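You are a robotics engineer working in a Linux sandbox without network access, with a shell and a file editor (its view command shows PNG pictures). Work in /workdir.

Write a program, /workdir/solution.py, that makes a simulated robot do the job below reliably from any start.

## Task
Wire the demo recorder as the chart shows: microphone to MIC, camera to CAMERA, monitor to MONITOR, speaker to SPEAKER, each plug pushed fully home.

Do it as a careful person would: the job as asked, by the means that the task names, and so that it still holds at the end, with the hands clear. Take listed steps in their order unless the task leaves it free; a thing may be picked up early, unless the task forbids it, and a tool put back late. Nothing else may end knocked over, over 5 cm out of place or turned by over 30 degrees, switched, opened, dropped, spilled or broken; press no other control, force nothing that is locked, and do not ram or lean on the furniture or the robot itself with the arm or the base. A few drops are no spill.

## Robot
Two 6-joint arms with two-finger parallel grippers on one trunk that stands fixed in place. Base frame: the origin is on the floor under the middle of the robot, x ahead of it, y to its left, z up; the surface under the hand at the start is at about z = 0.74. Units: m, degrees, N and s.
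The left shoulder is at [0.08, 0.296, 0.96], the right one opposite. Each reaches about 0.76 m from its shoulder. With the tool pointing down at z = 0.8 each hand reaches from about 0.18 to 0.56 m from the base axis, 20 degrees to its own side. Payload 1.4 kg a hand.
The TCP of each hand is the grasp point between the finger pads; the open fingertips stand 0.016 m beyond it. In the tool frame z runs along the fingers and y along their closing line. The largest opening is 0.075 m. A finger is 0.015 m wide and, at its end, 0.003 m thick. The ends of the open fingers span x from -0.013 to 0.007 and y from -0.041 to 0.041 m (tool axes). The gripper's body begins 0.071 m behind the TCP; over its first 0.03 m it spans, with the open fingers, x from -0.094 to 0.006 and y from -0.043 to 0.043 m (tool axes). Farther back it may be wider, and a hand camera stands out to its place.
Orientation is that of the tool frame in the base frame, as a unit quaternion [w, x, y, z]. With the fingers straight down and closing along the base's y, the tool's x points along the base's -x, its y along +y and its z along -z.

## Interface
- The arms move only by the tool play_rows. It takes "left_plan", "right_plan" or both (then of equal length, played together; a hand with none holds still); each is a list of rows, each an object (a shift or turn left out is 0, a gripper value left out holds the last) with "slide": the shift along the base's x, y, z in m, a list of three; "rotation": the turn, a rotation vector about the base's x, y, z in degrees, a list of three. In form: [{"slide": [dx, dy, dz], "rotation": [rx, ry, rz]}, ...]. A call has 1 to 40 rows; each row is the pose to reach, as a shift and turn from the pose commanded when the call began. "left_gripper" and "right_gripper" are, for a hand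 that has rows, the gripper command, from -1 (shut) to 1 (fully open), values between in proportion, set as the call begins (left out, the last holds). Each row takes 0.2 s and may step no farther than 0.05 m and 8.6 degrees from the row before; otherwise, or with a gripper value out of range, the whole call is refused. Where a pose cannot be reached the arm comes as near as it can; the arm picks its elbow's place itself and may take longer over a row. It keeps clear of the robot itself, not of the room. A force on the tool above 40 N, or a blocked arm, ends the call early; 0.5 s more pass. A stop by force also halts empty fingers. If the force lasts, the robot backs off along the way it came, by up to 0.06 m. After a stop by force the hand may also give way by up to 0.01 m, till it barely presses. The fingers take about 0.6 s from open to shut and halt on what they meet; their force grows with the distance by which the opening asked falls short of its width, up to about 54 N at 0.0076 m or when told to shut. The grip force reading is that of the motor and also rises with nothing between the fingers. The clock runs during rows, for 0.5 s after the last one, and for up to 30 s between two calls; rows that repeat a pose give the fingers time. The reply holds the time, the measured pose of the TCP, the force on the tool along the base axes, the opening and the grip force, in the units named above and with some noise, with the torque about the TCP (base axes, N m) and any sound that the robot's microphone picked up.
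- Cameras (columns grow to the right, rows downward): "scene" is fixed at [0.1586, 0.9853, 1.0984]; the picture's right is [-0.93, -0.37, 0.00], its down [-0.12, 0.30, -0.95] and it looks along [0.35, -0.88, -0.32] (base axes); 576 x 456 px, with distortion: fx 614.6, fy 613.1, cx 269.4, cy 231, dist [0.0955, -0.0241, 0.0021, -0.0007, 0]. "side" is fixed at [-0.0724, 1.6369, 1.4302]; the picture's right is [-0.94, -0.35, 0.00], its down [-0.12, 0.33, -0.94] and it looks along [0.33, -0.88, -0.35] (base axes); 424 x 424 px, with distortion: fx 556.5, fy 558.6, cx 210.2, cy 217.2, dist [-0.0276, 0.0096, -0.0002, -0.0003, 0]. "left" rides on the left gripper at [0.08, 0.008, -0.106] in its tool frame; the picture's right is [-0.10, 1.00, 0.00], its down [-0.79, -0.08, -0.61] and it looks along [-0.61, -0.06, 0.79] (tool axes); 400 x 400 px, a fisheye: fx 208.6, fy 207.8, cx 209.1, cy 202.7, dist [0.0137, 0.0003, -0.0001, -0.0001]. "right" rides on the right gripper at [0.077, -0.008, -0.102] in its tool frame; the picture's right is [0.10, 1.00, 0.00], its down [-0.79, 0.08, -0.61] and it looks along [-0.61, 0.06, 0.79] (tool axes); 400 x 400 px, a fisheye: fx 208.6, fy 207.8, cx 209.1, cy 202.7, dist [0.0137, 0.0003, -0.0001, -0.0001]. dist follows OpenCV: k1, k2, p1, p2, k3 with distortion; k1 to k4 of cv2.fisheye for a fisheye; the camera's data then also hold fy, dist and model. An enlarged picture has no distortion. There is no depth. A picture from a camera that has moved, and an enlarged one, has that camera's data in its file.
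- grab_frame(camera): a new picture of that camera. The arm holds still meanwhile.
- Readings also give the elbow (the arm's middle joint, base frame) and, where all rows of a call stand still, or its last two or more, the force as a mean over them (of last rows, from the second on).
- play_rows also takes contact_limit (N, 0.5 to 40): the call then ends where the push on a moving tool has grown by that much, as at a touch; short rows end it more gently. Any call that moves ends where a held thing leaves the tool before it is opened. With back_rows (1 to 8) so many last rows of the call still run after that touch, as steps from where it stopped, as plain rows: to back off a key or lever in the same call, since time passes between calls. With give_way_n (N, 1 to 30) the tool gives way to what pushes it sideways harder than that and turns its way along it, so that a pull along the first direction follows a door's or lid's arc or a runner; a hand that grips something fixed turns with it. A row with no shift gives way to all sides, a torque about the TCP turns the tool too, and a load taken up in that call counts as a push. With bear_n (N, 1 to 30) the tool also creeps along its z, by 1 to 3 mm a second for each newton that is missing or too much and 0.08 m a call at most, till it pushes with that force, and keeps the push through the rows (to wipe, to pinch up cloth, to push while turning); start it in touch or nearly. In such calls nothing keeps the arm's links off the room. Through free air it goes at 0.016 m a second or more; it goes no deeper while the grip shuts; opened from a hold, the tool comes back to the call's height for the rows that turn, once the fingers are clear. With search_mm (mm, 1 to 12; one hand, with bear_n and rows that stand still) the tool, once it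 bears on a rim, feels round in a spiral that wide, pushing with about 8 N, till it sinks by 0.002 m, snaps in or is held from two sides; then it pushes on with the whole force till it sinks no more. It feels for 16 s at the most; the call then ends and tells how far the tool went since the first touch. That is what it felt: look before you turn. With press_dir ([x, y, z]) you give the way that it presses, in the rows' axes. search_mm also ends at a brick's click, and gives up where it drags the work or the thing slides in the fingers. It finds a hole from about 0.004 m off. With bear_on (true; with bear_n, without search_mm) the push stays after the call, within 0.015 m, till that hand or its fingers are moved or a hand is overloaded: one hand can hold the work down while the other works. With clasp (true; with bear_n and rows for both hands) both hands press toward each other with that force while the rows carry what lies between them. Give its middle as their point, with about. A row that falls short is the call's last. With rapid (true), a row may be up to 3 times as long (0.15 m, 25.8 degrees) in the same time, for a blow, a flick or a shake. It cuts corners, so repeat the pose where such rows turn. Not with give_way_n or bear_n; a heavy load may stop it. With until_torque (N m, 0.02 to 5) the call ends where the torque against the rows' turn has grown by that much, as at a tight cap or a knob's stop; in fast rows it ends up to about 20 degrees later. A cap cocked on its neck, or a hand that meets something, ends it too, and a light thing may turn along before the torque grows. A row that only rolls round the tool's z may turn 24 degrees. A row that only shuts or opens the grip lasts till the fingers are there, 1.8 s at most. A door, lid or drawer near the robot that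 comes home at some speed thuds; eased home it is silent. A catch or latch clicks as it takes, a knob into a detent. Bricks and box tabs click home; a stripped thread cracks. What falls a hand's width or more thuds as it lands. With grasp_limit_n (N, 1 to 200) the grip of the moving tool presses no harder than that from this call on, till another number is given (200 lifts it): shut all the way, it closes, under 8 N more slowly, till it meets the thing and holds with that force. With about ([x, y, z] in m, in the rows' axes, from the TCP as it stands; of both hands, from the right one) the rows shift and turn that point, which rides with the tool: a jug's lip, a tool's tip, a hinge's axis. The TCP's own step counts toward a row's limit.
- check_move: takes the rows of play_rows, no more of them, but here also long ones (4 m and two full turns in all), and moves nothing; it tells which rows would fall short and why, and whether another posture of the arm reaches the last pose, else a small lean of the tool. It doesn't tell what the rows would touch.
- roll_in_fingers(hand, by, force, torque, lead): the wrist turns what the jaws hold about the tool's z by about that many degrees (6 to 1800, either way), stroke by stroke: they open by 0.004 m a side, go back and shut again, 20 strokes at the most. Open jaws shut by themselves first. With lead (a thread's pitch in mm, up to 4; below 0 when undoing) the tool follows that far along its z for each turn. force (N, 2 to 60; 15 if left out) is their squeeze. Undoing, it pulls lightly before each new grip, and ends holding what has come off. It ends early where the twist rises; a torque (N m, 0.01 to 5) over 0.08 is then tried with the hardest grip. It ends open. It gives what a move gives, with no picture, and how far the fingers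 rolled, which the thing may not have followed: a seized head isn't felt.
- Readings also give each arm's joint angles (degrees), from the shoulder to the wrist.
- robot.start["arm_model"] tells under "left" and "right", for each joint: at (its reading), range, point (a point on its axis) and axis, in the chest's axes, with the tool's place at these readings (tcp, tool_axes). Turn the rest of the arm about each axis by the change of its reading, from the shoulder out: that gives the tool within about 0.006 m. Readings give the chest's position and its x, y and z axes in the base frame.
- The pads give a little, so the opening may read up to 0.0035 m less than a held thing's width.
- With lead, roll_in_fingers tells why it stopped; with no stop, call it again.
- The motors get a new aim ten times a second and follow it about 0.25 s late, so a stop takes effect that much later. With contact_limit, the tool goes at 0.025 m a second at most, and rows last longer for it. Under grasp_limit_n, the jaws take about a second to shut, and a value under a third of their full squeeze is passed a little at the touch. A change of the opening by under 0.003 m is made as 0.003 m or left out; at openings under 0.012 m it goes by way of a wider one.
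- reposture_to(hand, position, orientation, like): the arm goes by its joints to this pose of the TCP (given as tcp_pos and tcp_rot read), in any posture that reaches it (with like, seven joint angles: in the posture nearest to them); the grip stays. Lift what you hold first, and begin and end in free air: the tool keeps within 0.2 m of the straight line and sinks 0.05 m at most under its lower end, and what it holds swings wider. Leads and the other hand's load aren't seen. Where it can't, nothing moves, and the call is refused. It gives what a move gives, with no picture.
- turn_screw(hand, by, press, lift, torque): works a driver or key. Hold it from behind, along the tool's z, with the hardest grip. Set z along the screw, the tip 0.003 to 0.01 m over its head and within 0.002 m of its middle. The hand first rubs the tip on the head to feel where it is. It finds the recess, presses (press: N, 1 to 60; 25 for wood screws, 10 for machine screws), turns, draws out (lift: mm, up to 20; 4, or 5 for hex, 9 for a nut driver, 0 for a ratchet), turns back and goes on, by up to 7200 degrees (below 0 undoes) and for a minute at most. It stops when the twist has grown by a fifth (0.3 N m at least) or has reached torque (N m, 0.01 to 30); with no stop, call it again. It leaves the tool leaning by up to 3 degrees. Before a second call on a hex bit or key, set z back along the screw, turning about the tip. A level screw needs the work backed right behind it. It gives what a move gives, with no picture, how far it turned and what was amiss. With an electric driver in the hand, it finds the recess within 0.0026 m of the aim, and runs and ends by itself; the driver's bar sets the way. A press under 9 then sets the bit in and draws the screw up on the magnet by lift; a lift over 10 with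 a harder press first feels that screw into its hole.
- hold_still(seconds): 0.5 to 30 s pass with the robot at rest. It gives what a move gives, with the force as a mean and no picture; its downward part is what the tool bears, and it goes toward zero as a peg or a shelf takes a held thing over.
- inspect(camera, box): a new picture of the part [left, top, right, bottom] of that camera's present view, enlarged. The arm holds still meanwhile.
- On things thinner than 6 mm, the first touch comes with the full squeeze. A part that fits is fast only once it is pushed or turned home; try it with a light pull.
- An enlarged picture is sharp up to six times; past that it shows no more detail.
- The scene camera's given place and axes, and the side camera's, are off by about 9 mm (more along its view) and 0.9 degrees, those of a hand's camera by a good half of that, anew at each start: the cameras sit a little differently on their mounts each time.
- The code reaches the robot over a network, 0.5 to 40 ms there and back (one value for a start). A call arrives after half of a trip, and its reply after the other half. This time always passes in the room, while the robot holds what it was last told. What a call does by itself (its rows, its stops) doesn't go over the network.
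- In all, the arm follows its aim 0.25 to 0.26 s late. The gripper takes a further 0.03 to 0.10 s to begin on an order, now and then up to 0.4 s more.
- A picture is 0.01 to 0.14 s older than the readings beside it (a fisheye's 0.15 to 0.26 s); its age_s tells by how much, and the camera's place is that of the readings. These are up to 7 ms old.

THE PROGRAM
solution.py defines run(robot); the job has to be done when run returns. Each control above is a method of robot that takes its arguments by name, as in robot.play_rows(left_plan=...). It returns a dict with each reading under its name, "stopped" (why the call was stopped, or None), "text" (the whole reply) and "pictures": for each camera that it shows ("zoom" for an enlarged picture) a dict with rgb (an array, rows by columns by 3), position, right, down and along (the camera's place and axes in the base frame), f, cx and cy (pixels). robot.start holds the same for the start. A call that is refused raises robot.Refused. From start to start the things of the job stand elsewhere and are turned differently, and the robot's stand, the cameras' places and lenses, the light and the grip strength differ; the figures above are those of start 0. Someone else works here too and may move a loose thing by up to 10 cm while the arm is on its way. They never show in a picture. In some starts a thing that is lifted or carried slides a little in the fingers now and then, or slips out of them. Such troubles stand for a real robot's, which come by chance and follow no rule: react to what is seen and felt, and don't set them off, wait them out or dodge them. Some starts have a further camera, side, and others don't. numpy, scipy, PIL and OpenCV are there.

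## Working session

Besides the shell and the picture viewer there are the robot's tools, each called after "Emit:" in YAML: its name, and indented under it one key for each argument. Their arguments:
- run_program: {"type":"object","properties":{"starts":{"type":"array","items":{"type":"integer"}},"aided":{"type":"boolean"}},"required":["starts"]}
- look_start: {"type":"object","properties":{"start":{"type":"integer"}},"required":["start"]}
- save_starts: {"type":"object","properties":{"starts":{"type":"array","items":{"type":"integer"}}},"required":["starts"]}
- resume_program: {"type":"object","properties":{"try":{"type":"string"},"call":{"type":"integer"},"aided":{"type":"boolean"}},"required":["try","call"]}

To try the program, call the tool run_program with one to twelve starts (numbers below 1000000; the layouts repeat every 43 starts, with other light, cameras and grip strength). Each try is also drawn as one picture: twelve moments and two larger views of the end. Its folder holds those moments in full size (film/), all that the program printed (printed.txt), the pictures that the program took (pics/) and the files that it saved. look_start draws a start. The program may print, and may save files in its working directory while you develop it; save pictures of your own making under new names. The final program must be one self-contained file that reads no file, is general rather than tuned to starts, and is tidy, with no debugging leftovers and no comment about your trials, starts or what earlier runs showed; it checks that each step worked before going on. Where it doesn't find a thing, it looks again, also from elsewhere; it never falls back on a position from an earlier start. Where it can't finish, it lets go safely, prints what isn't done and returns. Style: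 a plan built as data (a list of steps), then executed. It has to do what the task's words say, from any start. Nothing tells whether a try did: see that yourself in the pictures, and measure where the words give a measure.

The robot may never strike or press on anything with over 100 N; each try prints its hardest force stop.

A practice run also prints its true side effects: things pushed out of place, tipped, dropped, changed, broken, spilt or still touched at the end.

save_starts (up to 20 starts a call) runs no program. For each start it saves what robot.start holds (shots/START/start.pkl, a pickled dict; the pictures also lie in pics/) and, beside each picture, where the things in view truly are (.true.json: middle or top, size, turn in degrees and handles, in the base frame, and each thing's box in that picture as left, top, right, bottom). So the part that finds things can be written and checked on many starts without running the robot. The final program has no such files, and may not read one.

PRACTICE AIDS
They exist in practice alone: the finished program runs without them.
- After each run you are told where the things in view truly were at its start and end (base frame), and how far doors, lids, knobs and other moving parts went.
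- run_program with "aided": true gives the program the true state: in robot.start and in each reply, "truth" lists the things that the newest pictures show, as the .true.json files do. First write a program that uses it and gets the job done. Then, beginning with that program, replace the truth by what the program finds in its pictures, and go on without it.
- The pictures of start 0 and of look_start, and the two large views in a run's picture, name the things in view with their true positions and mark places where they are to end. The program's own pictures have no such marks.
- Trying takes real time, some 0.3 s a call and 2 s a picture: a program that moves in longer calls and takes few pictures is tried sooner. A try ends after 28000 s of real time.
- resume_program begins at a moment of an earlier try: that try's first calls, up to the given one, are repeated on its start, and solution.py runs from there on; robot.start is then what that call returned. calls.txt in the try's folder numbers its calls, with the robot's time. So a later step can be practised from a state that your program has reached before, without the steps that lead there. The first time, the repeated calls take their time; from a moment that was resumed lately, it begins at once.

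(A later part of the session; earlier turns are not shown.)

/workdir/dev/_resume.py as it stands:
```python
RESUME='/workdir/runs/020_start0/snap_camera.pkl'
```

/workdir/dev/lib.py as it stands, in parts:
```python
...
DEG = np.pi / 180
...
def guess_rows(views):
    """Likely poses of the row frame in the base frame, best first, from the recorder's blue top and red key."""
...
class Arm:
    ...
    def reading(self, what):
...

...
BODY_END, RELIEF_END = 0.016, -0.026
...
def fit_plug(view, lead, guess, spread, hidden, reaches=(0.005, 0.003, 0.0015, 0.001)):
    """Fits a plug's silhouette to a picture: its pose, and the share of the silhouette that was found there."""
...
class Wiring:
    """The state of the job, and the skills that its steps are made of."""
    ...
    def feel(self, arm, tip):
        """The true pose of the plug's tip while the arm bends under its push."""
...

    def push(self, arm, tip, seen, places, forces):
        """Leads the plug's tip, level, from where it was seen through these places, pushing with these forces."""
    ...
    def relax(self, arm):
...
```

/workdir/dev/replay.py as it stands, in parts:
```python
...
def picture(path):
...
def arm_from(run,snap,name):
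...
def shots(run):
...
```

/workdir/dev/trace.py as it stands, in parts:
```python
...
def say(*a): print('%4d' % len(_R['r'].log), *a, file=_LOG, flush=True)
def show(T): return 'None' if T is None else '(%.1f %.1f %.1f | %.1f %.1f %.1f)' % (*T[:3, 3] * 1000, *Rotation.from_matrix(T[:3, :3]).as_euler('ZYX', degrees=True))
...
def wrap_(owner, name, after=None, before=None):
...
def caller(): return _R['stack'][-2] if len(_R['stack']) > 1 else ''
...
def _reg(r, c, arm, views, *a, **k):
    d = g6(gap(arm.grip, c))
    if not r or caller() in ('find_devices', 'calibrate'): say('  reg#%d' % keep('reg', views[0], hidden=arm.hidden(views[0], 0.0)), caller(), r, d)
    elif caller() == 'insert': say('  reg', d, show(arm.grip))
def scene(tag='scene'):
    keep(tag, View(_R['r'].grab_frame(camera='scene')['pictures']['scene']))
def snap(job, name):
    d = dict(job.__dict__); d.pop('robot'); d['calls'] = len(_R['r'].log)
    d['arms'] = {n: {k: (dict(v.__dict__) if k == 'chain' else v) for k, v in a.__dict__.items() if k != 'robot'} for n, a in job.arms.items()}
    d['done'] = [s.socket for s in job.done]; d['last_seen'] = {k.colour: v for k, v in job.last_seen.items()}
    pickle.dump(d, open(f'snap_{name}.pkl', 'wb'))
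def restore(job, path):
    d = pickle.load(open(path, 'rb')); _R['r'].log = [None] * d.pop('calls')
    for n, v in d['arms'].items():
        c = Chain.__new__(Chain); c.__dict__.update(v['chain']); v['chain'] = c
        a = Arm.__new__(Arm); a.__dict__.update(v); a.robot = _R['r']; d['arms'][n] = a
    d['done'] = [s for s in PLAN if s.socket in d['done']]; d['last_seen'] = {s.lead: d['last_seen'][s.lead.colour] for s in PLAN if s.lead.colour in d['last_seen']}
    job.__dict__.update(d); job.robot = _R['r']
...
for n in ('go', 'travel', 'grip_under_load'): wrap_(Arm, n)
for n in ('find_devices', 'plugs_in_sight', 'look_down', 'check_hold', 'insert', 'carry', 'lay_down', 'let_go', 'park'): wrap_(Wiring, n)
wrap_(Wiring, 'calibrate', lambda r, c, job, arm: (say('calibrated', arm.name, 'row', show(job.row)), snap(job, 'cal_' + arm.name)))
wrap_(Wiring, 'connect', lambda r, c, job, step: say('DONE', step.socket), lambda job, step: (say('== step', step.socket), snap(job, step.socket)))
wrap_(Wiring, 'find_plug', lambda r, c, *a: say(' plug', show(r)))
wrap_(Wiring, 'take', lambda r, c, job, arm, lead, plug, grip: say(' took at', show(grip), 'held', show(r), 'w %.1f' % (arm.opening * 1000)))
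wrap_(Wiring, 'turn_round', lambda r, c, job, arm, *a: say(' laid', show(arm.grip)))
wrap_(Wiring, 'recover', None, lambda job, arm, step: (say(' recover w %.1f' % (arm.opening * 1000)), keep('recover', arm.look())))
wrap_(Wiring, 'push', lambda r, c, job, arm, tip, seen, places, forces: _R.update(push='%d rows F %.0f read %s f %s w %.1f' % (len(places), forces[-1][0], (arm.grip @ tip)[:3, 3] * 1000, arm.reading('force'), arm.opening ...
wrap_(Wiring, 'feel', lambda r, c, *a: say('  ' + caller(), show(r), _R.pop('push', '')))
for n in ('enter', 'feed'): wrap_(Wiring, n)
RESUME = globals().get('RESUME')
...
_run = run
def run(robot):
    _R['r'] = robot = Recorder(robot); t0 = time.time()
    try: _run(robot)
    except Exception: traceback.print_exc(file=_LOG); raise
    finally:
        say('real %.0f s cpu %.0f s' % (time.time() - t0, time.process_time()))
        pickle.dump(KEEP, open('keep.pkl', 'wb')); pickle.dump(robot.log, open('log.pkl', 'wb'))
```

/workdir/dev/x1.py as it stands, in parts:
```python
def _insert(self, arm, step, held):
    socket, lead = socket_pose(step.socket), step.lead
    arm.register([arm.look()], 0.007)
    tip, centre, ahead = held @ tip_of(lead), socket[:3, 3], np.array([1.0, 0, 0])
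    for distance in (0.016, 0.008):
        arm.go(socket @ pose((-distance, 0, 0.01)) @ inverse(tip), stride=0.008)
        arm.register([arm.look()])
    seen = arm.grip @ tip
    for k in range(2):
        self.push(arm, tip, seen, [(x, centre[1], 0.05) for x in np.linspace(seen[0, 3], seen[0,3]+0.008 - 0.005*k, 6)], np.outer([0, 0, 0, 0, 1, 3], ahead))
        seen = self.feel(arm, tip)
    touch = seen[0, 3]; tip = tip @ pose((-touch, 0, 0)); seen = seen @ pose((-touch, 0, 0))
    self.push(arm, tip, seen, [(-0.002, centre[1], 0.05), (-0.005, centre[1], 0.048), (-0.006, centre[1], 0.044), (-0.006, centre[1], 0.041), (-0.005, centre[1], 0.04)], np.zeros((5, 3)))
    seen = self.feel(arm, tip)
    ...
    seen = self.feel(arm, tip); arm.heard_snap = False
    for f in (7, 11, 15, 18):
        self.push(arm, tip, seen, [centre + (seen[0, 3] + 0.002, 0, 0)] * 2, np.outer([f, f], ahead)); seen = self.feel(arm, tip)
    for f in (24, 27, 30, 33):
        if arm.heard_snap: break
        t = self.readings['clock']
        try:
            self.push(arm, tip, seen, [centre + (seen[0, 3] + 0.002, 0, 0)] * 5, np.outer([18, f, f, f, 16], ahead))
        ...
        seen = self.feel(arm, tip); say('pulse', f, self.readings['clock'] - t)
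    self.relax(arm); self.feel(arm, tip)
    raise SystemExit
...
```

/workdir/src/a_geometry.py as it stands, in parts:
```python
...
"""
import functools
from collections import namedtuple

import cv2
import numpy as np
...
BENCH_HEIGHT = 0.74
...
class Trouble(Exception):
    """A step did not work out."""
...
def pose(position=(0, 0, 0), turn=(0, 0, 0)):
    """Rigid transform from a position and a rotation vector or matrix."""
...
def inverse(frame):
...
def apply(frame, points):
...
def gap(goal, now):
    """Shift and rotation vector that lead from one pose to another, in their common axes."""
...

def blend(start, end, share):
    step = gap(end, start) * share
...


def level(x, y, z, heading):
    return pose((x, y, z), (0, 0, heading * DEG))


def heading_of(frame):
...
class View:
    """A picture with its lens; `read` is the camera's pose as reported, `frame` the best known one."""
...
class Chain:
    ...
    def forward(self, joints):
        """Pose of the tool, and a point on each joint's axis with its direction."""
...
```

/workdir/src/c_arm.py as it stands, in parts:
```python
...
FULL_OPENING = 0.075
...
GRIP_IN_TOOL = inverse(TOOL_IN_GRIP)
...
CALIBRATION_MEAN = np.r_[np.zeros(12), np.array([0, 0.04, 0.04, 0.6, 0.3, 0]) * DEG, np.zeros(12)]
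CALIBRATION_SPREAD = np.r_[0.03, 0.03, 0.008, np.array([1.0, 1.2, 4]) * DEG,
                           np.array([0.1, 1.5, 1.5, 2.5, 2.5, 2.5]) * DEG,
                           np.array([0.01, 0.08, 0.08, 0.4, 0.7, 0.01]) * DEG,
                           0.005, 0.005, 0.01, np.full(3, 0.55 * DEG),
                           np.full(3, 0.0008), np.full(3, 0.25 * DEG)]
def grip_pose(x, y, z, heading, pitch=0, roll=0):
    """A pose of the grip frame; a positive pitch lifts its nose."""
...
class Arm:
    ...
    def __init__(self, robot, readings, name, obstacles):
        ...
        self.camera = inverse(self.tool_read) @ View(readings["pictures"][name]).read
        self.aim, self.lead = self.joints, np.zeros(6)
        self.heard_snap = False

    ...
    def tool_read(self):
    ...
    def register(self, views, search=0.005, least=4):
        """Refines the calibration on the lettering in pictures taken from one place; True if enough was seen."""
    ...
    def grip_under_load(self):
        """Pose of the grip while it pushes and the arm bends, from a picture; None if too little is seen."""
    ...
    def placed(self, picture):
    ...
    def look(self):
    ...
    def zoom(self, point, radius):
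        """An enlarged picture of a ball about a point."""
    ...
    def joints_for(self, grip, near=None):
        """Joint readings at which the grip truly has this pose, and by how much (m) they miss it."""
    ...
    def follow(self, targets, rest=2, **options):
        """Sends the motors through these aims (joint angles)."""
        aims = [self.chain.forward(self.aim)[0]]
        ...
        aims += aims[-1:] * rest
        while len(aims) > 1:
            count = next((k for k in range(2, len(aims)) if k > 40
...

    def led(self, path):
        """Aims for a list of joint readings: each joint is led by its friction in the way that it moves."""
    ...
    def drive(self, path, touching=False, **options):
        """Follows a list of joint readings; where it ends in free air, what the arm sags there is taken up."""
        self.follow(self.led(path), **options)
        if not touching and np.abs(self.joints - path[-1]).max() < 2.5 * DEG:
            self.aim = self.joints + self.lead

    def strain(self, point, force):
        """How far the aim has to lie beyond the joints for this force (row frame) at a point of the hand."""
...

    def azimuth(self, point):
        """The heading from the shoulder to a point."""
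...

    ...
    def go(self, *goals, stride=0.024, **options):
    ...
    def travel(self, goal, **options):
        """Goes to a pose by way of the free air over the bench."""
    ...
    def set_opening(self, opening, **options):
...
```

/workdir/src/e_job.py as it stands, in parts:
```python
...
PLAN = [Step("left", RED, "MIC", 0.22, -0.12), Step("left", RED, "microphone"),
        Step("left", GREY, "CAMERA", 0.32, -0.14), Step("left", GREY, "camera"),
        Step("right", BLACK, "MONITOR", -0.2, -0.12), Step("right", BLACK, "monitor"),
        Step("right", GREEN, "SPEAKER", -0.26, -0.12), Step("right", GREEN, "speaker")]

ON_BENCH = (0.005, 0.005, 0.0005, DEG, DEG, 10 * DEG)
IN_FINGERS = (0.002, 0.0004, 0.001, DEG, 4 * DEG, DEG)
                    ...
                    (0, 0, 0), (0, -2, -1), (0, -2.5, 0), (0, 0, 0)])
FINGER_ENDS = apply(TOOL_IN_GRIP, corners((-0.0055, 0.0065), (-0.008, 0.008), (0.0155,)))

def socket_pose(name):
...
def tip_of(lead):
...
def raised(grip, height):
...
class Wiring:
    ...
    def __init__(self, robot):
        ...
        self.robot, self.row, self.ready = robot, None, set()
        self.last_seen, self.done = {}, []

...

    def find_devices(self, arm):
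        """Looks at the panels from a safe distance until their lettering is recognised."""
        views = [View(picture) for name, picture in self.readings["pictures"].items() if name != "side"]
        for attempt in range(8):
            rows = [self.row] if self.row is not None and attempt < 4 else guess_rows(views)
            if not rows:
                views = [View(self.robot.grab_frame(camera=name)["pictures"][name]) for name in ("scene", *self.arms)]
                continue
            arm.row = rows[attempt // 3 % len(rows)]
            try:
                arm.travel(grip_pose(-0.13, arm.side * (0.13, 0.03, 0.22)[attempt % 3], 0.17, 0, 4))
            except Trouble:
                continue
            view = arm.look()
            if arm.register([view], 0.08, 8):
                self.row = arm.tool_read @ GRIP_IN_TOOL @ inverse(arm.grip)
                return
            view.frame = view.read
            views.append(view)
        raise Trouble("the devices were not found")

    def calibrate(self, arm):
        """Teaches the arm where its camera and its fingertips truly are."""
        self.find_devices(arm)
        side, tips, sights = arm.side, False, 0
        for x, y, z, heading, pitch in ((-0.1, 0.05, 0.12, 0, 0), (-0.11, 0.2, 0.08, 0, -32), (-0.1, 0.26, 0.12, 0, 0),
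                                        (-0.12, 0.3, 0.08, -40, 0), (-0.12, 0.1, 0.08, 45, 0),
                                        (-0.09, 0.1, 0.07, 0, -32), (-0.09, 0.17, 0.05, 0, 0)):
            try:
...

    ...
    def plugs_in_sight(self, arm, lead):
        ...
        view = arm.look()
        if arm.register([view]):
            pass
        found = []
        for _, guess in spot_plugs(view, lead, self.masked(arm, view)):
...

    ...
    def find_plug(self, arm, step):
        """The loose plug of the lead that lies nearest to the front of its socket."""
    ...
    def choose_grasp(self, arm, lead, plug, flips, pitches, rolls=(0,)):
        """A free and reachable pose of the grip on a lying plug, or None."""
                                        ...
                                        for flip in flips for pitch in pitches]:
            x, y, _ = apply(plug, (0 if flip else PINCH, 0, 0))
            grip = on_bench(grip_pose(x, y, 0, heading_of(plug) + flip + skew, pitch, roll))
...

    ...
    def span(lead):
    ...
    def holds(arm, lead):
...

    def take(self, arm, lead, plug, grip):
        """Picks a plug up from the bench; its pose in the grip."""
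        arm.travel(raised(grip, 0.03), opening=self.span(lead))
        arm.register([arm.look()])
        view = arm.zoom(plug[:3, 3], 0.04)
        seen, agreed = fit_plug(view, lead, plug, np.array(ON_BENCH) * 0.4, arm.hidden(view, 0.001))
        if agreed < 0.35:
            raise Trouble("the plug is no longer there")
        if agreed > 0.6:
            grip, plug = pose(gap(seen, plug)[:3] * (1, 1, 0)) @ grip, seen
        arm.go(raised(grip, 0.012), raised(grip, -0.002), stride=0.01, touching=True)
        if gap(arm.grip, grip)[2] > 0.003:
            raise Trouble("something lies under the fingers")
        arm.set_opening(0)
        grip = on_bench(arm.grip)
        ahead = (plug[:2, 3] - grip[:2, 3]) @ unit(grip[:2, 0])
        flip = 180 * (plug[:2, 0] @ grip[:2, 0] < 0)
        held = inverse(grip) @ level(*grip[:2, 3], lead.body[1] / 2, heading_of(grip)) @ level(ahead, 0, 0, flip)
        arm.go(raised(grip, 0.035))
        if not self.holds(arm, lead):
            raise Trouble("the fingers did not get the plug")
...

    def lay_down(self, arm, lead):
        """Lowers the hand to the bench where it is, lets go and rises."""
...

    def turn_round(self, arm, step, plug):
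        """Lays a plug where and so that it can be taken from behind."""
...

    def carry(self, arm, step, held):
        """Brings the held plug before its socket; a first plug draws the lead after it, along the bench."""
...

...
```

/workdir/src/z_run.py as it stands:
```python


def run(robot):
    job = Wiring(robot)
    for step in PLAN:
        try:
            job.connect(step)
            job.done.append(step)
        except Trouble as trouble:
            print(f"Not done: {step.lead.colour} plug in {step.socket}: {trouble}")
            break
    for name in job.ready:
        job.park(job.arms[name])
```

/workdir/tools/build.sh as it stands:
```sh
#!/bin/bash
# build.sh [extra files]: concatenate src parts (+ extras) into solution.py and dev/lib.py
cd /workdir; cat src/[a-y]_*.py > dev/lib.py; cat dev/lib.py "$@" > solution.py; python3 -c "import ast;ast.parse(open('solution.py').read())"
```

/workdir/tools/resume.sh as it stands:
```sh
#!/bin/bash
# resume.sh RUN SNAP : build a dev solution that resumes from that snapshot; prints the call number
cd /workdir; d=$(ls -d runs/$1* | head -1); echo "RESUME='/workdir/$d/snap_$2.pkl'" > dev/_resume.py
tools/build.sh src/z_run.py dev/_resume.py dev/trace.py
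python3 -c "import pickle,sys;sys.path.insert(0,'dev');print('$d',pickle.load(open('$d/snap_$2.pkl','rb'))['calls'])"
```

```bash
cd /workdir; python3 - <<'EOF'
s=open('dev/x1.py').read()
s=s.replace("for f in (7, 11, 15, 18):","for f in (4, 4, 4, 4, 7, 7, 11, 15, 18):").replace("        if arm.heard_snap: break\n","").replace("(24, 27, 30, 33)","(21, 24, 28, 32, 36)")
s=s.replace("    self.relax(arm); self.feel(arm, tip)","""    for f in (20, 24, 28, 32):
        try:
            self.push(arm, tip, seen, [centre + (seen[0, 3] + 0.002, 0, 0)] * 2, np.outer([f, f], ahead))
        except Trouble as e: say(e, arm.readings['left_mean force'])
        seen = self.feel(arm, tip)
    self.relax(arm); self.feel(arm, tip)""")
open('dev/x1.py','w').write(s)
EOF
tools/resume.sh 020_start2 microphone; tools/build.sh src/z_run.py dev/_resume.py dev/x1.py dev/trace.py
```

```text
runs/020_start2 78
```

Emit:
resume_program:
  try: "020_start2"
  call: 78

```text
start 2: the program ran to its end; ended at 181 s after 61 calls; force stops 0; side effects: dr red lead b is still touched; picture: runs/022_start2/film.png
truly, at the start (base frame, m): red microphone lead middle [0.525, 0.353, 0.744]; red microphone plug middle [0.38, 0.37, 0.747], turned 73.0 degrees; red microphone plug middle [0.655, 0.286, 0.747], turned -107.0 degrees; grey video lead middle [0.501, 0.519, 0.743]; grey video plug middle [0.366, 0.501, 0.746], turned 87.0 degrees; grey video plug middle [0.633, 0.487, 0.746], turned -93.0 degrees; black video lead middle [0.447, -0.442, 0.743]; black video plug middle [0.317, -0.403, 0.746], turned 84.0 degrees; black video plug middle [0.583, -0.431, 0.746], turned -96.0 degrees; green speaker lead middle [0.483, -0.351, 0.743]; green speaker plug middle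 [0.348, -0.322, 0.746], turned 89.0 degrees; green speaker plug middle [0.62, -0.329, 0.746], turned -91.0 degrees
truly, at the end (base frame, m): red microphone lead middle [0.367, 0.204, 0.768]; red microphone plug middle [0.444, 0.119, 0.78], turned -90.0 degrees; red microphone plug middle [0.444, 0.29, 0.78], turned -90.0 degrees; grey video lead middle [0.501, 0.519, 0.743]; grey video plug middle [0.366, 0.501, 0.746], turned 87.0 degrees; grey video plug middle [0.633, 0.487, 0.746], turned -93.0 degrees; black video lead middle [0.447, -0.442, 0.743]; black video plug middle [0.317, -0.403, 0.746], turned 84.0 degrees; black video plug middle [0.583, -0.431, 0.746], turned -96.0 degrees; green speaker lead middle [0.483, -0.351, 0.743]; green speaker plug middle [0.348, -0.322, 0.746], turned 89.0 degrees; green speaker plug middle [0.62, -0.329, 0.746], turned -91.0 degrees; wiring chart middle [0.74, -0.012, 0.873], turned -92.0 degrees
```

```bash
cd /workdir; cut -c1-200 runs/022_start2/trace.txt | tail -44
```

```text
 103   insert (9.0 255.2 41.1 | -0.2 -0.3 -0.3) 2 rows F 4 read [ 10.7 255.8  42. ] f [-6.3 -0.9 -1.6] w 13.5
 105   insert (10.9 255.1 40.7 | -0.2 0.3 -0.3) 2 rows F 4 read [ 12.4 255.8  41.5] f [-9.8  0.8  1. ] w 13.5
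 107   insert (11.5 255.0 40.9 | 0.0 0.3 -0.3) 2 rows F 4 read [ 13.5 254.8  41.7] f [-10.8   0.7   3.3] w 13.5
 109   insert (14.0 255.1 40.8 | 0.1 0.1 -0.3) 2 rows F 4 read [ 15.9 254.5  41.8] f [-8.6 -0.9  2.3] w 13.5
 111   insert (17.6 255.3 41.1 | 0.1 -0.2 -0.2) 2 rows F 7 read [ 20.3 255.2  42.4] f [-12.8   0.    1.4] w 13.5
 113   insert (18.1 255.4 40.8 | 0.2 -0.0 -0.2) 2 rows F 7 read [ 20.6 254.8  42.1] f [-15.4   0.9   3.6] w 13.5
 115   insert (19.0 255.0 40.7 | -0.0 0.3 0.2) 2 rows F 11 read [ 22.6 254.6  42.6] f [-19.7   0.4   5. ] w 13.5
 117   insert (19.4 255.1 40.7 | -0.0 0.2 0.1) 2 rows F 15 read [ 24.3 255.8  43.7] f [-23.   -1.1   4. ] w 13.5
 119   insert (20.0 255.0 40.6 | -0.1 0.1 0.1) 2 rows F 18 read [ 26.  255.8  44.3] f [-27.5  -2.3   4.6] w 13.5
 121   insert (28.2 255.2 40.9 | 0.2 -1.3 -0.4) 5 rows F 16 read [ 33.5 255.9  44.5] f [-20.4  -2.2  -0.8] w 13.5
 121 pulse 21 2.1999999999999886
 122    [play_rows] heard: snap
 123   insert (29.6 255.1 40.9 | 0.0 -0.2 0.2) 5 rows F 16 read [ 34.9 254.6  44.1] f [-24.3  -0.1   1.7] w 13.5
 123 pulse 24 2.4000000000000057
 124    [play_rows] stopped in row 6 (left hand): the arm was blocked; the commanded pose is now the measured one
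 124 !! connect/insert/push the left arm was stopped: stopped in row 6 (left hand): the arm was blocked; the commanded pose is now the measured one
 124 the left arm was stopped: stopped in row 6 (left hand): the arm was blocked; the commanded pose is now the measured one
 125   insert (29.8 255.3 41.0 | -0.0 -0.2 0.1) 
 125 pulse 28 1.799999999999983
 126    [play_rows] stopped in row 9 (left hand): the arm was blocked; the commanded pose is now the measured one
 126 !! connect/insert/push the left arm was stopped: stopped in row 9 (left hand): the arm was blocked; the commanded pose is now the measured one
 126 the left arm was stopped: stopped in row 9 (left hand): the arm was blocked; the commanded pose is now the measured one
 127   insert (30.0 255.2 40.9 | -0.1 -0.1 0.0) 
 127 pulse 32 2.200000000000017
 128    [play_rows] stopped in row 8 (left hand): the arm was blocked; the commanded pose is now the measured one
 128 !! connect/insert/push the left arm was stopped: stopped in row 8 (left hand): the arm was blocked; the commanded pose is now the measured one
 128 the left arm was stopped: stopped in row 8 (left hand): the arm was blocked; the commanded pose is now the measured one
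 129   insert (29.6 255.3 41.3 | 0.0 -0.5 -0.0) 
 129 pulse 36 2.299999999999983
 131   insert (29.6 255.2 41.3 | -0.0 -0.5 0.0) 2 rows F 20 read [ 36.2 255.6  44.9] f [-31.3  -0.3   5. ] w 13.5
 132    [play_rows] stopped in row 4 (left hand): the arm was blocked; the commanded pose is now the measured one
 132 !! connect/insert/push the left arm was stopped: stopped in row 4 (left hand): the arm was blocked; the commanded pose is now the measured one
 132 the left arm was stopped: stopped in row 4 (left hand): the arm was blocked; the commanded pose is now the measured one [-34.52, -0.15, 5.93]
 133   insert (30.1 255.2 40.7 | -0.1 0.2 0.0) 
 134    [play_rows] stopped in row 9 (left hand): the arm was blocked; the commanded pose is now the measured one
 134 !! connect/insert/push the left arm was stopped: stopped in row 9 (left hand): the arm was blocked; the commanded pose is now the measured one
 134 the left arm was stopped: stopped in row 9 (left hand): the arm was blocked; the commanded pose is now the measured one [-26.94, 0.18, -2.05]
 135   insert (29.9 255.3 41.2 | -0.0 -0.4 0.0) 
 136    [play_rows] stopped in row 9 (left hand): the arm was blocked; the commanded pose is now the measured one
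 136 !! connect/insert/push the left arm was stopped: stopped in row 9 (left hand): the arm was blocked; the commanded pose is now the measured one
 136 the left arm was stopped: stopped in row 9 (left hand): the arm was blocked; the commanded pose is now the measured one [-28.65, -0.34, -3.83]
 137   insert (29.9 255.0 42.6 | 0.0 -0.9 0.1) 
 139   insert (29.6 255.4 42.0 | 0.1 -1.0 0.1) 
 139 real 102 s cpu 4 s
```

```bash
cd /workdir; python3 - <<'EOF'
s=open('dev/x1.py').read()
a=s.index("    for f in (4, 4, 4, 4, 7")
s=s[:a]+'''    for f in (4, 4, 4, 4, 7, 7, 11, 15, 18):
        self.push(arm, tip, seen, [centre + (seen[0, 3] + 0.002, 0, 0)] * 2, np.outer([f, f], ahead)); seen = self.feel(arm, tip)
    follow = arm.follow; arm.follow = lambda t, **k: follow(t, rest=0, **k)
    for f in (21, 24, 27, 30, 33, 36, 33, 30, 27, 24):
        try:
            self.push(arm, tip, seen, [centre + (seen[0, 3] + 0.001, 0, 0)], np.outer([f], ahead))
        except Trouble as e: say(e); break
        seen = self.feel(arm, tip); say(arm.reading('moment') * 100, (arm.aim - arm.joints) / DEG, self.readings['clock'])
    arm.follow = follow
    self.relax(arm); self.feel(arm, tip)
    raise SystemExit
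Wiring.insert = _insert
'''
open('dev/x1.py','w').write(s)
EOF
tools/build.sh src/z_run.py dev/_resume.py dev/x1.py dev/trace.py
```

```text
(no output)
```

Emit:
resume_program:
  try: "020_start2"
  call: 78

```text
start 2: the program ran to its end; ended at 164 s after 46 calls; force stops 0; side effects: dr red lead b is still touched; picture: runs/023_start2/film.png
truly, at the start (base frame, m): red microphone lead middle [0.525, 0.353, 0.744]; red microphone plug middle [0.38, 0.37, 0.747], turned 73.0 degrees; red microphone plug middle [0.655, 0.286, 0.747], turned -107.0 degrees; grey video lead middle [0.501, 0.519, 0.743]; grey video plug middle [0.366, 0.501, 0.746], turned 87.0 degrees; grey video plug middle [0.633, 0.487, 0.746], turned -93.0 degrees; black video lead middle [0.447, -0.442, 0.743]; black video plug middle [0.317, -0.403, 0.746], turned 84.0 degrees; black video plug middle [0.583, -0.431, 0.746], turned -96.0 degrees; green speaker lead middle [0.483, -0.351, 0.743]; green speaker plug middle [0.348, -0.322, 0.746], turned 89.0 degrees; green speaker plug middle [0.62, -0.329, 0.746], turned -91.0 degrees
truly, at the end (base frame, m): red microphone lead middle [0.366, 0.204, 0.768]; red microphone plug middle [0.444, 0.119, 0.78], turned -90.0 degrees; red microphone plug middle [0.442, 0.29, 0.78], turned -90.0 degrees; grey video lead middle [0.501, 0.519, 0.743]; grey video plug middle [0.366, 0.501, 0.746], turned 87.0 degrees; grey video plug middle [0.633, 0.487, 0.746], turned -93.0 degrees; black video lead middle [0.447, -0.442, 0.743]; black video plug middle [0.317, -0.403, 0.746], turned 84.0 degrees; black video plug middle [0.583, -0.431, 0.746], turned -96.0 degrees; green speaker lead middle [0.483, -0.351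, 0.743]; green speaker plug middle [0.348, -0.322, 0.746], turned 89.0 degrees; green speaker plug middle [0.62, -0.329, 0.746], turned -91.0 degrees; wiring chart middle [0.74, -0.012, 0.873], turned -92.0 degrees
```

```bash
cd /workdir; cut -c1-200 runs/023_start2/trace.txt | tail -28
```

```text
  81   fit#1 plugs_in_sight (-100.5 246.3 7.3 | 79.0 0.9 -0.2) q 0.98 rel (0.8 -0.5 -0.0 | -1.0 0.9 -0.2)
  81   fit#2 plugs_in_sight (-100.4 246.4 7.4 | -101.2 0.5 0.1) q 0.94 rel (-0.9 0.5 0.0 | -1.2 0.5 0.1)
  81  plug (-100.5 246.3 7.3 | 79.0 0.9 -0.2)
  84   fit#3 take (-100.8 245.6 7.4 | 78.2 0.1 -0.3) q 0.94 rel (-0.8 0.2 0.1 | -0.8 -0.9 -0.0)
  87  took at (-101.7 240.4 6.4 | 79.0 0.0 0.0) held (3.1 -0.0 0.9 | 0.0 0.5 0.1) w 13.5
  89   reg [ 0.2 -0.8  0.1  0.  -0.1 -0.2] (-91.5 253.5 39.1 | 0.1 -0.5 -0.7)
  91   reg [ 0.1 -0.5  0.1 -0.2  0.1 -0.1] (-61.7 254.4 50.9 | -0.3 -0.7 -0.5)
  93   reg [-0.1  1.9  0.1  0.   0.   0.1] (-58.7 255.8 49.8 | 0.2 -0.4 0.1)
  95   insert (-3.0 254.8 49.7 | 0.2 0.3 -0.1) 6 rows F 3 read [ -2.5 253.6  50.5] f [-7.4  0.9 -0.1] w 13.5
  97   insert (-3.5 254.8 47.8 | 0.0 0.7 -0.1) 6 rows F 3 read [ -2.3 255.6  48.5] f [-7.  -0.4  0.5] w 13.5
  99   insert (-1.2 257.1 40.8 | 0.0 0.0 0.1) 5 rows F 0 read [ -2.  259.   41.3] f [-3.4 -1.1  1.7] w 13.5
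 101   insert (2.8 256.1 40.4 | -0.3 0.1 -0.2) 7 rows F 4 read [  3.  256.6  41.3] f [-8.6 -0.2  0.2] w 13.5
 103   insert (7.7 255.2 40.4 | -0.1 -0.4 -0.1) 2 rows F 4 read [  8.7 255.3  41.6] f [-5.6 -0.5 -1.2] w 13.5
 105   insert (10.4 255.2 40.4 | -0.1 -0.3 -0.0) 2 rows F 4 read [ 11.9 256.   41.3] f [-7.1  0.1 -0.8] w 13.5
 107   insert (11.2 255.2 40.2 | -0.1 0.3 -0.0) 2 rows F 4 read [ 12.7 256.1  41.1] f [-10.2  -0.1   2.5] w 13.5
 109   insert (11.5 255.1 40.4 | -0.1 0.2 0.0) 2 rows F 4 read [ 13.1 256.1  41.3] f [-11.2  -0.5   3.3] w 13.5
 111   insert (14.5 255.0 40.3 | -0.0 -0.3 0.1) 2 rows F 7 read [ 17.2 256.1  41.9] f [-10.2  -0.1   0.6] w 13.5
 113   insert (17.6 254.9 40.4 | -0.1 -0.5 -0.1) 2 rows F 7 read [ 19.8 254.9  41.7] f [-12.8   0.9   1.1] w 13.5
 115   insert (18.7 254.6 40.3 | -0.1 -0.0 -0.0) 2 rows F 11 read [ 22.2 255.3  42.4] f [-19.2   0.7   3.8] w 13.5
 117   insert (19.4 254.9 40.2 | -0.1 -0.0 0.0) 2 rows F 15 read [ 24.1 255.1  43.1] f [-23.2   0.2   3.6] w 13.5
 119   insert (20.1 255.3 40.1 | -0.0 0.1 -0.0) 2 rows F 18 read [ 25.5 255.8  43.6] f [-24.9   0.    3.3] w 13.5
 121   insert (20.3 255.0 40.2 | -0.1 0.0 0.1) 1 rows F 21 read [ 26.8 255.5  44.6] f [-27.8  -1.1   1.5] w 13.5
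 121 [-5. 17. -7.] [ -0.1  -1.6  -7.3 -28.5   2.6   0.5] 160.7
 122    [play_rows] stopped in row 1 (left hand): the arm was blocked; the commanded pose is now the measured one
 122 !! connect/insert/push the left arm was stopped: stopped in row 1 (left hand): the arm was blocked; the commanded pose is now the measured one
 122 the left arm was stopped: stopped in row 1 (left hand): the arm was blocked; the commanded pose is now the measured one
 124   insert (27.8 255.4 41.3 | 0.2 -1.3 0.1) 
 124 real 78 s cpu 3 s
```

```bash
cd /workdir
python3 - <<'EOF'
def sub(path,a,b):
    s=open(path).read(); assert s.count(a)==1,(path,a,s.count(a)); open(path,'w').write(s.replace(a,b))
def between(path,a,b,new):
    s=open(path).read(); i=s.index(a); j=s.index(b,i) if b else len(s); open(path,'w').write(s[:i]+new+s[j:])
between('src/a_geometry.py','def blend(','def level(','')
sub('src/a_geometry.py','import functools\n','import functools\nimport itertools\n')
sub('src/a_geometry.py','from collections import namedtuple\n','from collections import namedtuple\nfrom contextlib import suppress\n')
A='src/c_arm.py'
sub(A,'self.aim, self.lead = self.joints, np.zeros(6)\n        self.heard_snap = False','self.aim, self.lead, self.sag = self.joints, np.zeros(6), np.zeros(6)\n        self.heard_snap = False')
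between(A,'        """Sends the motors through','        while len(aims) > 1:','''        """Sends the motors through these aims (joint angles), with what the arm sags added."""
        aims = [self.chain.forward(self.aim)[0]]
        for target in targets:
            before, self.aim = self.aim, target + self.sag
            step = gap(self.chain.forward(self.aim)[0], aims[-1])
            parts = int(max(np.linalg.norm(step[:3]) / 0.042, np.linalg.norm(step[3:]) / (7.8 * DEG))) + 1
            aims += [self.chain.forward(aim)[0] for aim in np.linspace(before, self.aim, parts + 1)[1:]]
        aims += aims[-1:] * rest
''')
sub(A,'''        """Follows a list of joint readings; where it ends in free air, what the arm sags there is taken up."""''','''        """Follows a list of joint readings; where it ends in free air, it notes how much the arm sags there."""''')
sub(A,'            self.aim = self.joints + self.lead\n','            self.sag = self.aim - self.lead - self.joints\n')
sub(A,'    def azimuth(self, point):','''    def relax(self):
        self.follow([self.joints])
        self.lead = np.zeros(6)

    def azimuth(self, point):''')

J='src/e_job.py'
between(J,'ON_BENCH =','FINGER_ENDS =','''# How far a plug may be from where it is thought to be: along, across and up; roll, pitch and heading.
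ON_BENCH = (0.005, 0.005, 0.0005, DEG, DEG, 10 * DEG)
IN_FINGERS = (0.002, 0.0003, 0.0012, DEG, 4 * DEG, 0.7 * DEG)
IN_SOCKET = (0.004, 0.0005, 0.0005, DEG, DEG, DEG)
PINCH = 0.007
AHEAD = np.array([1.0, 0, 0])
FORCES = (4, 7, 11, 15, 18, 20, 25, 29, 31, 31, 31)
STEADY_FORCE = 20
BENDING = np.array([0.00029, 0, 0.00019])
ROCKING = np.array([(0, 0, 0), (0, 0, -3), (0, 0, -4), (0, 0, 0), (0, 0, 3), (0, 0, 0), (0, 2, -1), (0, 2.5, 0),
                    (0, 0, 0), (0, -2, -1), (0, -2.5, 0), (0, 0, 0)])
''')
sub(J,'self.last_seen, self.done = {}, []','self.last_seen, self.done, self.lodged = {}, [], set()')
between(J,'    def find_devices','    def calibrate','''    def find_devices(self, arm):
        """Looks at the panels from a safe distance until their lettering is recognised."""
        views = [View(picture) for name, picture in self.readings["pictures"].items() if name != "side"]
        for attempt in range(9):
            rows = [self.row] if self.row is not None and attempt < 3 else guess_rows(views)
            if not rows:
                views = [View(self.robot.grab_frame(camera=name)["pictures"][name]) for name in ("scene", *self.arms)]
                continue
            row = rows[attempt // 3 % len(rows)]
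            for each in self.arms.values():
                if each.name not in self.ready:
                    each.row = row
                if each is not arm:
                    self.park(each)
            with suppress(Trouble):
                arm.travel(grip_pose(-0.13, arm.side * (0.13, 0.03, 0.22)[attempt % 3], 0.17, 0, 4))
            view = arm.look()
            for turn in (0, 6, -6, 12, -12):
                arm.row = row @ level(0, 0, 0, turn)
                if arm.register([view], 0.08, 8):
                    self.row = arm.tool_read @ GRIP_IN_TOOL @ inverse(arm.grip)
                    return
            view.frame = view.read
            views.append(view)
        raise Trouble("the devices were not found")

''')
sub(J,'''        if arm.register([view]):
            pass
''','''        arm.register([view])
''')
sub(J,"apply(plug, (0 if flip else PINCH, 0, 0))","apply(plug, (0 if flip else 0.001 - PINCH, 0, 0))")
between(J,'    def take(','    def lay_down','''    def take(self, arm, lead, plug, grip):
        """Picks a plug up from the bench; its pose in the grip, if it was taken from behind."""
        arm.travel(raised(grip, 0.03), opening=self.span(lead))
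        arm.register([arm.look()])
        view = arm.zoom(plug[:3, 3], 0.04)
        seen, agreed = fit_plug(view, lead, plug, np.array(ON_BENCH) * 0.4, arm.hidden(view, 0.001))
        if agreed < 0.35:
            raise Trouble("the plug is no longer there")
        if agreed > 0.6:
            grip = pose(gap(seen, plug)[:3] * (1, 1, 0)) @ grip
        arm.go(raised(grip, 0.012), raised(grip, -0.002), stride=0.01, touching=True)
        if gap(arm.grip, grip)[2] > 0.003:
            raise Trouble("something lies under the fingers")
        arm.set_opening(0)
        arm.go(raised(grip, 0.035))
        if not self.holds(arm, lead):
            raise Trouble("the fingers did not get the plug")
        return inverse(grip) @ level(*grip[:2, 3], lead.body[1] / 2, heading_of(grip)) @ pose((PINCH, 0, 0))

''')
between(J,'    def carry(',None,'''    def carry(self, arm, step):
        """Brings the held plug before its socket; a first plug draws the lead after it, along the bench."""
        start, end, side = arm.grip[1, 3], socket_pose(step.socket)[1, 3], arm.side
        front = grip_pose(-0.1, end, 0.06, 0, -30)
        if step.stage is not None and side * (start - end) > 0.08:
            heading = side * max(-95, side * arm.azimuth((step.track, start)) - 100)
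            arm.go(grip_pose(step.track, start - 0.03 * side, 0.15, heading, -10),
                   grip_pose(step.track, end, 0.15, -95 * side, -10), grip_pose(-0.085, end, 0.1, -30 * side, -15), front)
        else:
            arm.travel(front)

    def see_hold(self, arm, lead, held, view, grip, spread):
        """The plug's pose in the grip, from a picture of it in the fingers."""
        hidden, best = arm.hidden(view, 0.0005), (held, 0)
        for pitch in (0, 10, -10, 20, -20):
            plug, agreed = fit_plug(view, lead, grip @ pose(turn=(0, pitch * DEG, 0)) @ held, spread, hidden,
                                    (0.003, 0.002, 0.001, 0.001))
            if agreed > best[1] + 0.05:
                best = inverse(grip) @ plug, agreed
            if best[1] > 0.85:
                break
        held, agreed = best
        if agreed < 0.5 or np.linalg.norm(gap(held, np.eye(4))[3:]) > 9 * DEG or abs(held[2, 3]) > 0.004:
            raise Trouble("the plug has slid in the fingers")
        return held

    def feel(self, arm, tip):
        """The true pose of the plug's tip while the arm bends under its push."""
        grip = arm.grip_under_load()
        if grip is None:
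            raise Trouble("the panel is out of sight")
        return grip @ tip

    def push(self, arm, tip, seen, places, forces):
        """Leads the plug's tip, level, from where it was seen through these places, pushing with these forces."""
        bend, path = arm.grip @ tip @ inverse(seen), [arm.joints]
        strains = [arm.strain((arm.grip @ tip)[:3, 3], force) for force in forces]
        for place in places:
            path.append(arm.joints_for(bend @ pose(place) @ inverse(tip), path[-1])[0])
        arm.follow(np.add(arm.led(path[1:]), strains))

    def approach(self, arm, lead, tip, place):
        """Brings the plug's tip close before a place on the panel; its pose there."""
        for distance in (0.016, 0.006):
            arm.go(pose(place - distance * AHEAD) @ inverse(tip), stride=0.008)
            arm.register([arm.look()], 0.007)
        if not self.holds(arm, lead):
            raise Trouble("the plug has slipped out")
        return arm.grip @ tip

    def touch(self, arm, tip, seen, place):
        """Sets the plug's tip lightly on a place on the panel; its pose there."""
        self.push(arm, tip, seen, place + np.outer(np.arange(-3, 4) * 0.001, AHEAD),
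                  np.outer((0, 0, 0, 0, 1, 2.5, FORCES[0]), AHEAD))
        return self.feel(arm, tip)

    def measure_hold(self, arm, step, held):
        """Where the plug truly sits in the grip: seen against the bench, and its tip touched on the panel."""
        lead, above = step.lead, socket_pose(step.socket)[:3, 3] + (0, 0, 0.01)
        if not self.holds(arm, lead):
            raise Trouble("the plug has slipped out")
        view, grip = arm.zoom(apply(arm.grip @ held, (0.004, 0, 0)), 0.032), arm.grip
        held = self.see_hold(arm, lead, held, view, grip, IN_FINGERS)
        tip = held @ tip_of(lead)
        seen = self.touch(arm, tip, self.approach(arm, lead, tip, above), above)
        if seen[0, 3] > 0.003:
            seen = self.touch(arm, tip, seen, above + seen[0, 3] * AHEAD)
        arm.relax()
        return self.see_hold(arm, lead, held @ pose(-seen[0, 3] * AHEAD), view, grip, (0.0003, *IN_FINGERS[1:]))

    def enter(self, arm, tip, seen, centre):
        """Feels for the socket with the plug's tip until that sinks in; its pose then."""
        share = np.linspace(0, 1, 36)
        spiral = np.sin(np.pi * share)[:, None] * np.c_[0 * share, np.cos(24 * share), np.sin(24 * share)]
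        for radius in (0, 0, 0.003, 0, 0.006, 0, 0.009):
            if radius:
                self.push(arm, tip, seen, centre + radius * spiral, np.outer([2.5] * 35 + [FORCES[0]], AHEAD))
                seen = self.feel(arm, tip)
            else:
                seen = self.touch(arm, tip, seen, centre)
            if seen[0, 3] > 0.0011:
                return seen
        raise Trouble("the plug did not find the socket")

    def press_home(self, arm, lead, tip, seen, centre):
        """Feeds the plug in with no more force than it takes, rocking it where it sticks; True once it has snapped."""
        level_now, held_force, stride = 0, FORCES[0], 0.003
        for _ in range(40):
            force, depth = FORCES[level_now], seen[0, 3]
            if force > STEADY_FORCE:
                aside = (0, 0, 2 * (level_now % 3 - 1) * (force == FORCES[-1]))
                forces = np.outer((18, force, force, force, 16), AHEAD) + aside
            else:
                forces = force * AHEAD + (ROCKING if force > 12 else ROCKING[:1])
            places = centre + (depth + stride) * AHEAD + np.outer(forces[:, 0] - held_force, BENDING)
            held_force = 0
            with suppress(Trouble):
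                self.push(arm, tip, seen, places, forces)
                held_force = forces[-1, 0]
            seen = self.feel(arm, tip)
            stride = np.clip(1.3 * (seen[0, 3] - depth), 0.002, 0.006)
            level_now += seen[0, 3] - depth < 0.0012
            if arm.heard_snap or level_now == len(FORCES) or seen[0, 3] > lead.pin_length + 0.005:
                break
        arm.relax()
        return arm.heard_snap

    def insert(self, arm, step, held):
        """Finds the socket with the plug's tip, pushes the plug home and lets go."""
        centre, tip = socket_pose(step.socket)[:3, 3], held @ tip_of(step.lead)
        arm.heard_snap = False
        seen = self.enter(arm, tip, self.approach(arm, step.lead, tip, centre), centre)
        self.finish(arm, step, tip, seen)

    def finish(self, arm, step, tip, seen):
        centre = socket_pose(step.socket)[:3, 3]
        self.lodged.add(step)
        home = self.press_home(arm, step.lead, tip, seen, centre)
        arm.set_opening(self.span(step.lead))
        arm.go(pose((-0.02, 0, 0.05)) @ arm.grip)
        if not home:
            raise Trouble("the plug did not snap home")
        self.obstacles.append(((-0.05, 0), (centre[1] - 0.011, centre[1] + 0.011), (0.03, 0.048)))
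        self.last_seen.pop(step.lead, None)

    def seen_in_socket(self, arm, step):
        """The pose of the plug that sticks in the step's socket, or None."""
        lead, home = step.lead, socket_pose(step.socket) @ pose((-BODY_END, 0, 0))
        arm.travel(grip_pose(-0.075, home[1, 3], 0.095, 0, -18), opening=FULL_OPENING)
        arm.register([arm.look()], 0.007)
        view = arm.zoom(apply(home, (-0.01, 0, 0)), 0.045)
        plug, agreed = max((fit_plug(view, lead, home @ pose(-out * AHEAD), IN_SOCKET, arm.hidden(view, 0.001))
                            for out in np.arange(0, lead.pin_length, 0.006)), key=lambda result: result[1])
        return plug if agreed > 0.55 else None

    def push_again(self, arm, step, plug):
        """Takes a plug that sticks in its socket and pushes it home."""
        held = pose((PINCH, 0, 0))
        grip, tip = pose(plug[:3, 3]) @ inverse(held), held @ tip_of(step.lead)
        arm.go(raised(grip, 0.03), opening=self.span(step.lead))
        for height in (0.008, 0):
            arm.register([arm.look()])
            arm.go(raised(grip, height), stride=0.008)
        arm.set_opening(0)
        if not self.holds(arm, step.lead):
            raise Trouble("the fingers did not get the plug")
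        arm.heard_snap = False
        self.finish(arm, step, tip, self.feel(arm, tip))

    # -- the steps of the plan

    def recover(self, arm, step):
        """After a mishap: lays down what the hand holds, or leaves it in its socket, and lifts the hand."""
        arm.relax()
        if arm.opening > 0.003 and arm.reading("finger_force") > 20 and step not in self.lodged:
            with suppress(Trouble):
                x, y = arm.grip[:2, 3]
                if x > -0.085 and abs(y) < 0.32:
                    arm.go(pose((-0.09 - x, 0, 0)) @ arm.grip)
                self.lay_down(arm, step.lead)
        arm.set_opening(max(arm.opening, self.span(step.lead)))
        with suppress(Trouble):
            arm.go(raised(arm.grip, max(0.005, 0.07 - arm.grip[2, 3])))

    def attempt(self, arm, step):
        """One try at a step; False if it only got the plug ready."""
        plug = self.seen_in_socket(arm, step) if step in self.lodged else None
        if plug is not None:
            self.push_again(arm, step, plug)
            return True
        self.lodged.discard(step)
        plug = self.find_plug(arm, step)
        grip = self.choose_grasp(arm, step.lead, plug, (0,), (0, 5, -3))
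        if grip is None:
            self.turn_round(arm, step, plug)
            return False
        held = self.take(arm, step.lead, plug, grip)
        self.carry(arm, step)
        self.insert(arm, step, self.measure_hold(arm, step, held))
        return True

    def connect(self, step):
        """Carries out one step of the plan, beginning it anew after a mishap."""
        arm, trouble = self.arms[step.hand], Trouble("the plug could not be turned round")
        if arm.name not in self.ready:
            self.calibrate(arm)
        for _ in range(6):
            try:
                if self.attempt(arm, step):
                    return
            except Trouble as mishap:
                trouble = mishap
                with suppress(Trouble):
                    self.recover(arm, step)
        raise trouble

    def park(self, arm):
        """Swings an arm to its side, high over the bench and clear of the devices."""
        to_row = inverse(arm.row)
        if arm.side * arm.tool_read[1, 3] > 0.38 and arm.tool_read[2, 3] > BENCH_HEIGHT + 0.17:
            return
        for x, y, z in ((0.28, 0.45, 0.95), (0.2, 0.42, 1.05), (0.26, 0.3, 1.05)):
            with suppress(Trouble):
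                return arm.travel(to_row @ grip_pose(x, arm.side * y, z, 20 * arm.side, -32), opening=FULL_OPENING)
''')
open('src/z_run.py','w').write('''

def run(robot):
    job = Wiring(robot)
    for step in PLAN:
        try:
            job.connect(step)
            job.done.append(step)
        except Trouble as trouble:
            print(f"Not done: {step.lead.colour} plug in {step.socket}: {trouble}")
    for name in job.ready:
        job.park(job.arms[name])
''')
T='dev/trace.py'
sub(T,"for n in ('find_devices', 'plugs_in_sight', 'look_down', 'check_hold', 'insert', 'carry', 'lay_down', 'let_go', 'park'): wrap_(Wiring, n)",
"""for n in ('find_devices', 'plugs_in_sight', 'look_down', 'insert', 'carry', 'lay_down', 'finish', 'park', 'approach', 'push_again', 'attempt'): wrap_(Wiring, n)
wrap_(Wiring, 'see_hold', lambda r, c, *a: say(' hold', show(r)))
wrap_(Wiring, 'measure_hold')
wrap_(Wiring, 'seen_in_socket', lambda r, c, *a: say(' in socket', show(r)))""")
sub(T,"for n in ('enter', 'feed')","for n in ('enter', 'press_home', 'touch')")
sub(T,"'%d rows F %.0f read %s f %s w %.1f' % (len(places), forces[-1][0], (arm.grip @ tip)[:3, 3] * 1000, arm.reading('force'), arm.opening * 1000)","'F %.0f f %s w %.1f' % (np.max(forces), arm.reading('force').round(), arm.opening * 1000)")
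sub(T,"show(grip), 'held', show(r), 'w %.1f'","show(grip), 'w %.1f'")
sub(T,"d['done'] = [s.socket for s in job.done];","d['done'] = [s.socket for s in job.done]; d['lodged'] = [s.socket for s in job.lodged];")
sub(T,"d['done'] = [s for s in PLAN if s.socket in d['done']];","d['done'] = [s for s in PLAN if s.socket in d['done']]; d['lodged'] = {s for s in PLAN if s.socket in d['lodged']};")
sub(T,"    elif caller() == 'insert': say('  reg', d, show(arm.grip))\n","")
sub(T,"wrap_(Wiring, 'connect', lambda r, c, job, step: say('DONE', step.socket)","wrap_(Wiring, 'connect', lambda r, c, job, step: (say('DONE', step.socket), job.seen_in_socket(job.arms[step.hand], step))")
EOF
tools/build.sh src/z_run.py dev/trace.py; cd dev; cat > t_find.py <<'EOF'
from replay import *
import time
log,P=shots('020_start1'); arm=arm_from('020_start1','MIC','left')
for i,(x,y) in zip((1,4,6),((0.44,0),(0.44,0.005),(0.435,0.005))):
    arm.readings.update(log[i-1][2]); 
    for turn in (0,6,-6,12,-12):
        arm.state, arm.covariance = CALIBRATION_MEAN.copy(), np.diag(CALIBRATION_SPREAD ** 2)
        arm.row=level(x,y,0.74,6+turn); v=arm.placed(picture(P[i])); t=time.time()
        ok=arm.register([v],0.08,8); print(i,turn,ok,show(arm.tool_read @ GRIP_IN_TOOL @ inverse(arm.grip)),round(time.time()-t,1))
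EOF
python3 t_find.py
```

```text
1 0 False (444.0 -3.8 745.2 | 6.0 -0.5 -0.6) 0.3
1 6 False (444.0 -3.8 745.2 | 12.0 -0.5 -0.7) 0.2
1 -6 True (451.8 50.5 727.6 | -0.7 1.4 2.6) 0.3
1 12 False (444.0 -3.8 745.2 | 18.0 -0.4 -0.7) 0.2
1 -12 False (444.0 -3.8 745.2 | -6.0 -0.6 -0.5) 0.4
4 0 False (445.2 2.1 746.1 | 6.0 -0.7 -0.5) 0.2
4 6 False (445.2 2.1 746.1 | 12.0 -0.6 -0.6) 0.2
4 -6 True (446.8 52.7 719.2 | -0.4 2.9 2.6) 0.3
4 12 False (445.2 2.1 746.1 | 18.0 -0.6 -0.6) 0.2
4 -12 True (449.2 53.1 718.6 | -0.5 2.8 2.5) 0.3
6 0 False (437.5 1.7 744.0 | 6.0 -0.3 -0.5) 0.3
6 6 False (437.5 1.7 744.0 | 12.0 -0.3 -0.6) 0.3
6 -6 True (452.1 48.6 732.4 | -1.3 1.2 2.6) 0.4
6 12 False (437.5 1.7 744.0 | 18.0 -0.2 -0.6) 0.2
6 -12 True (455.0 49.2 731.4 | -1.4 1.1 2.6) 0.3
```

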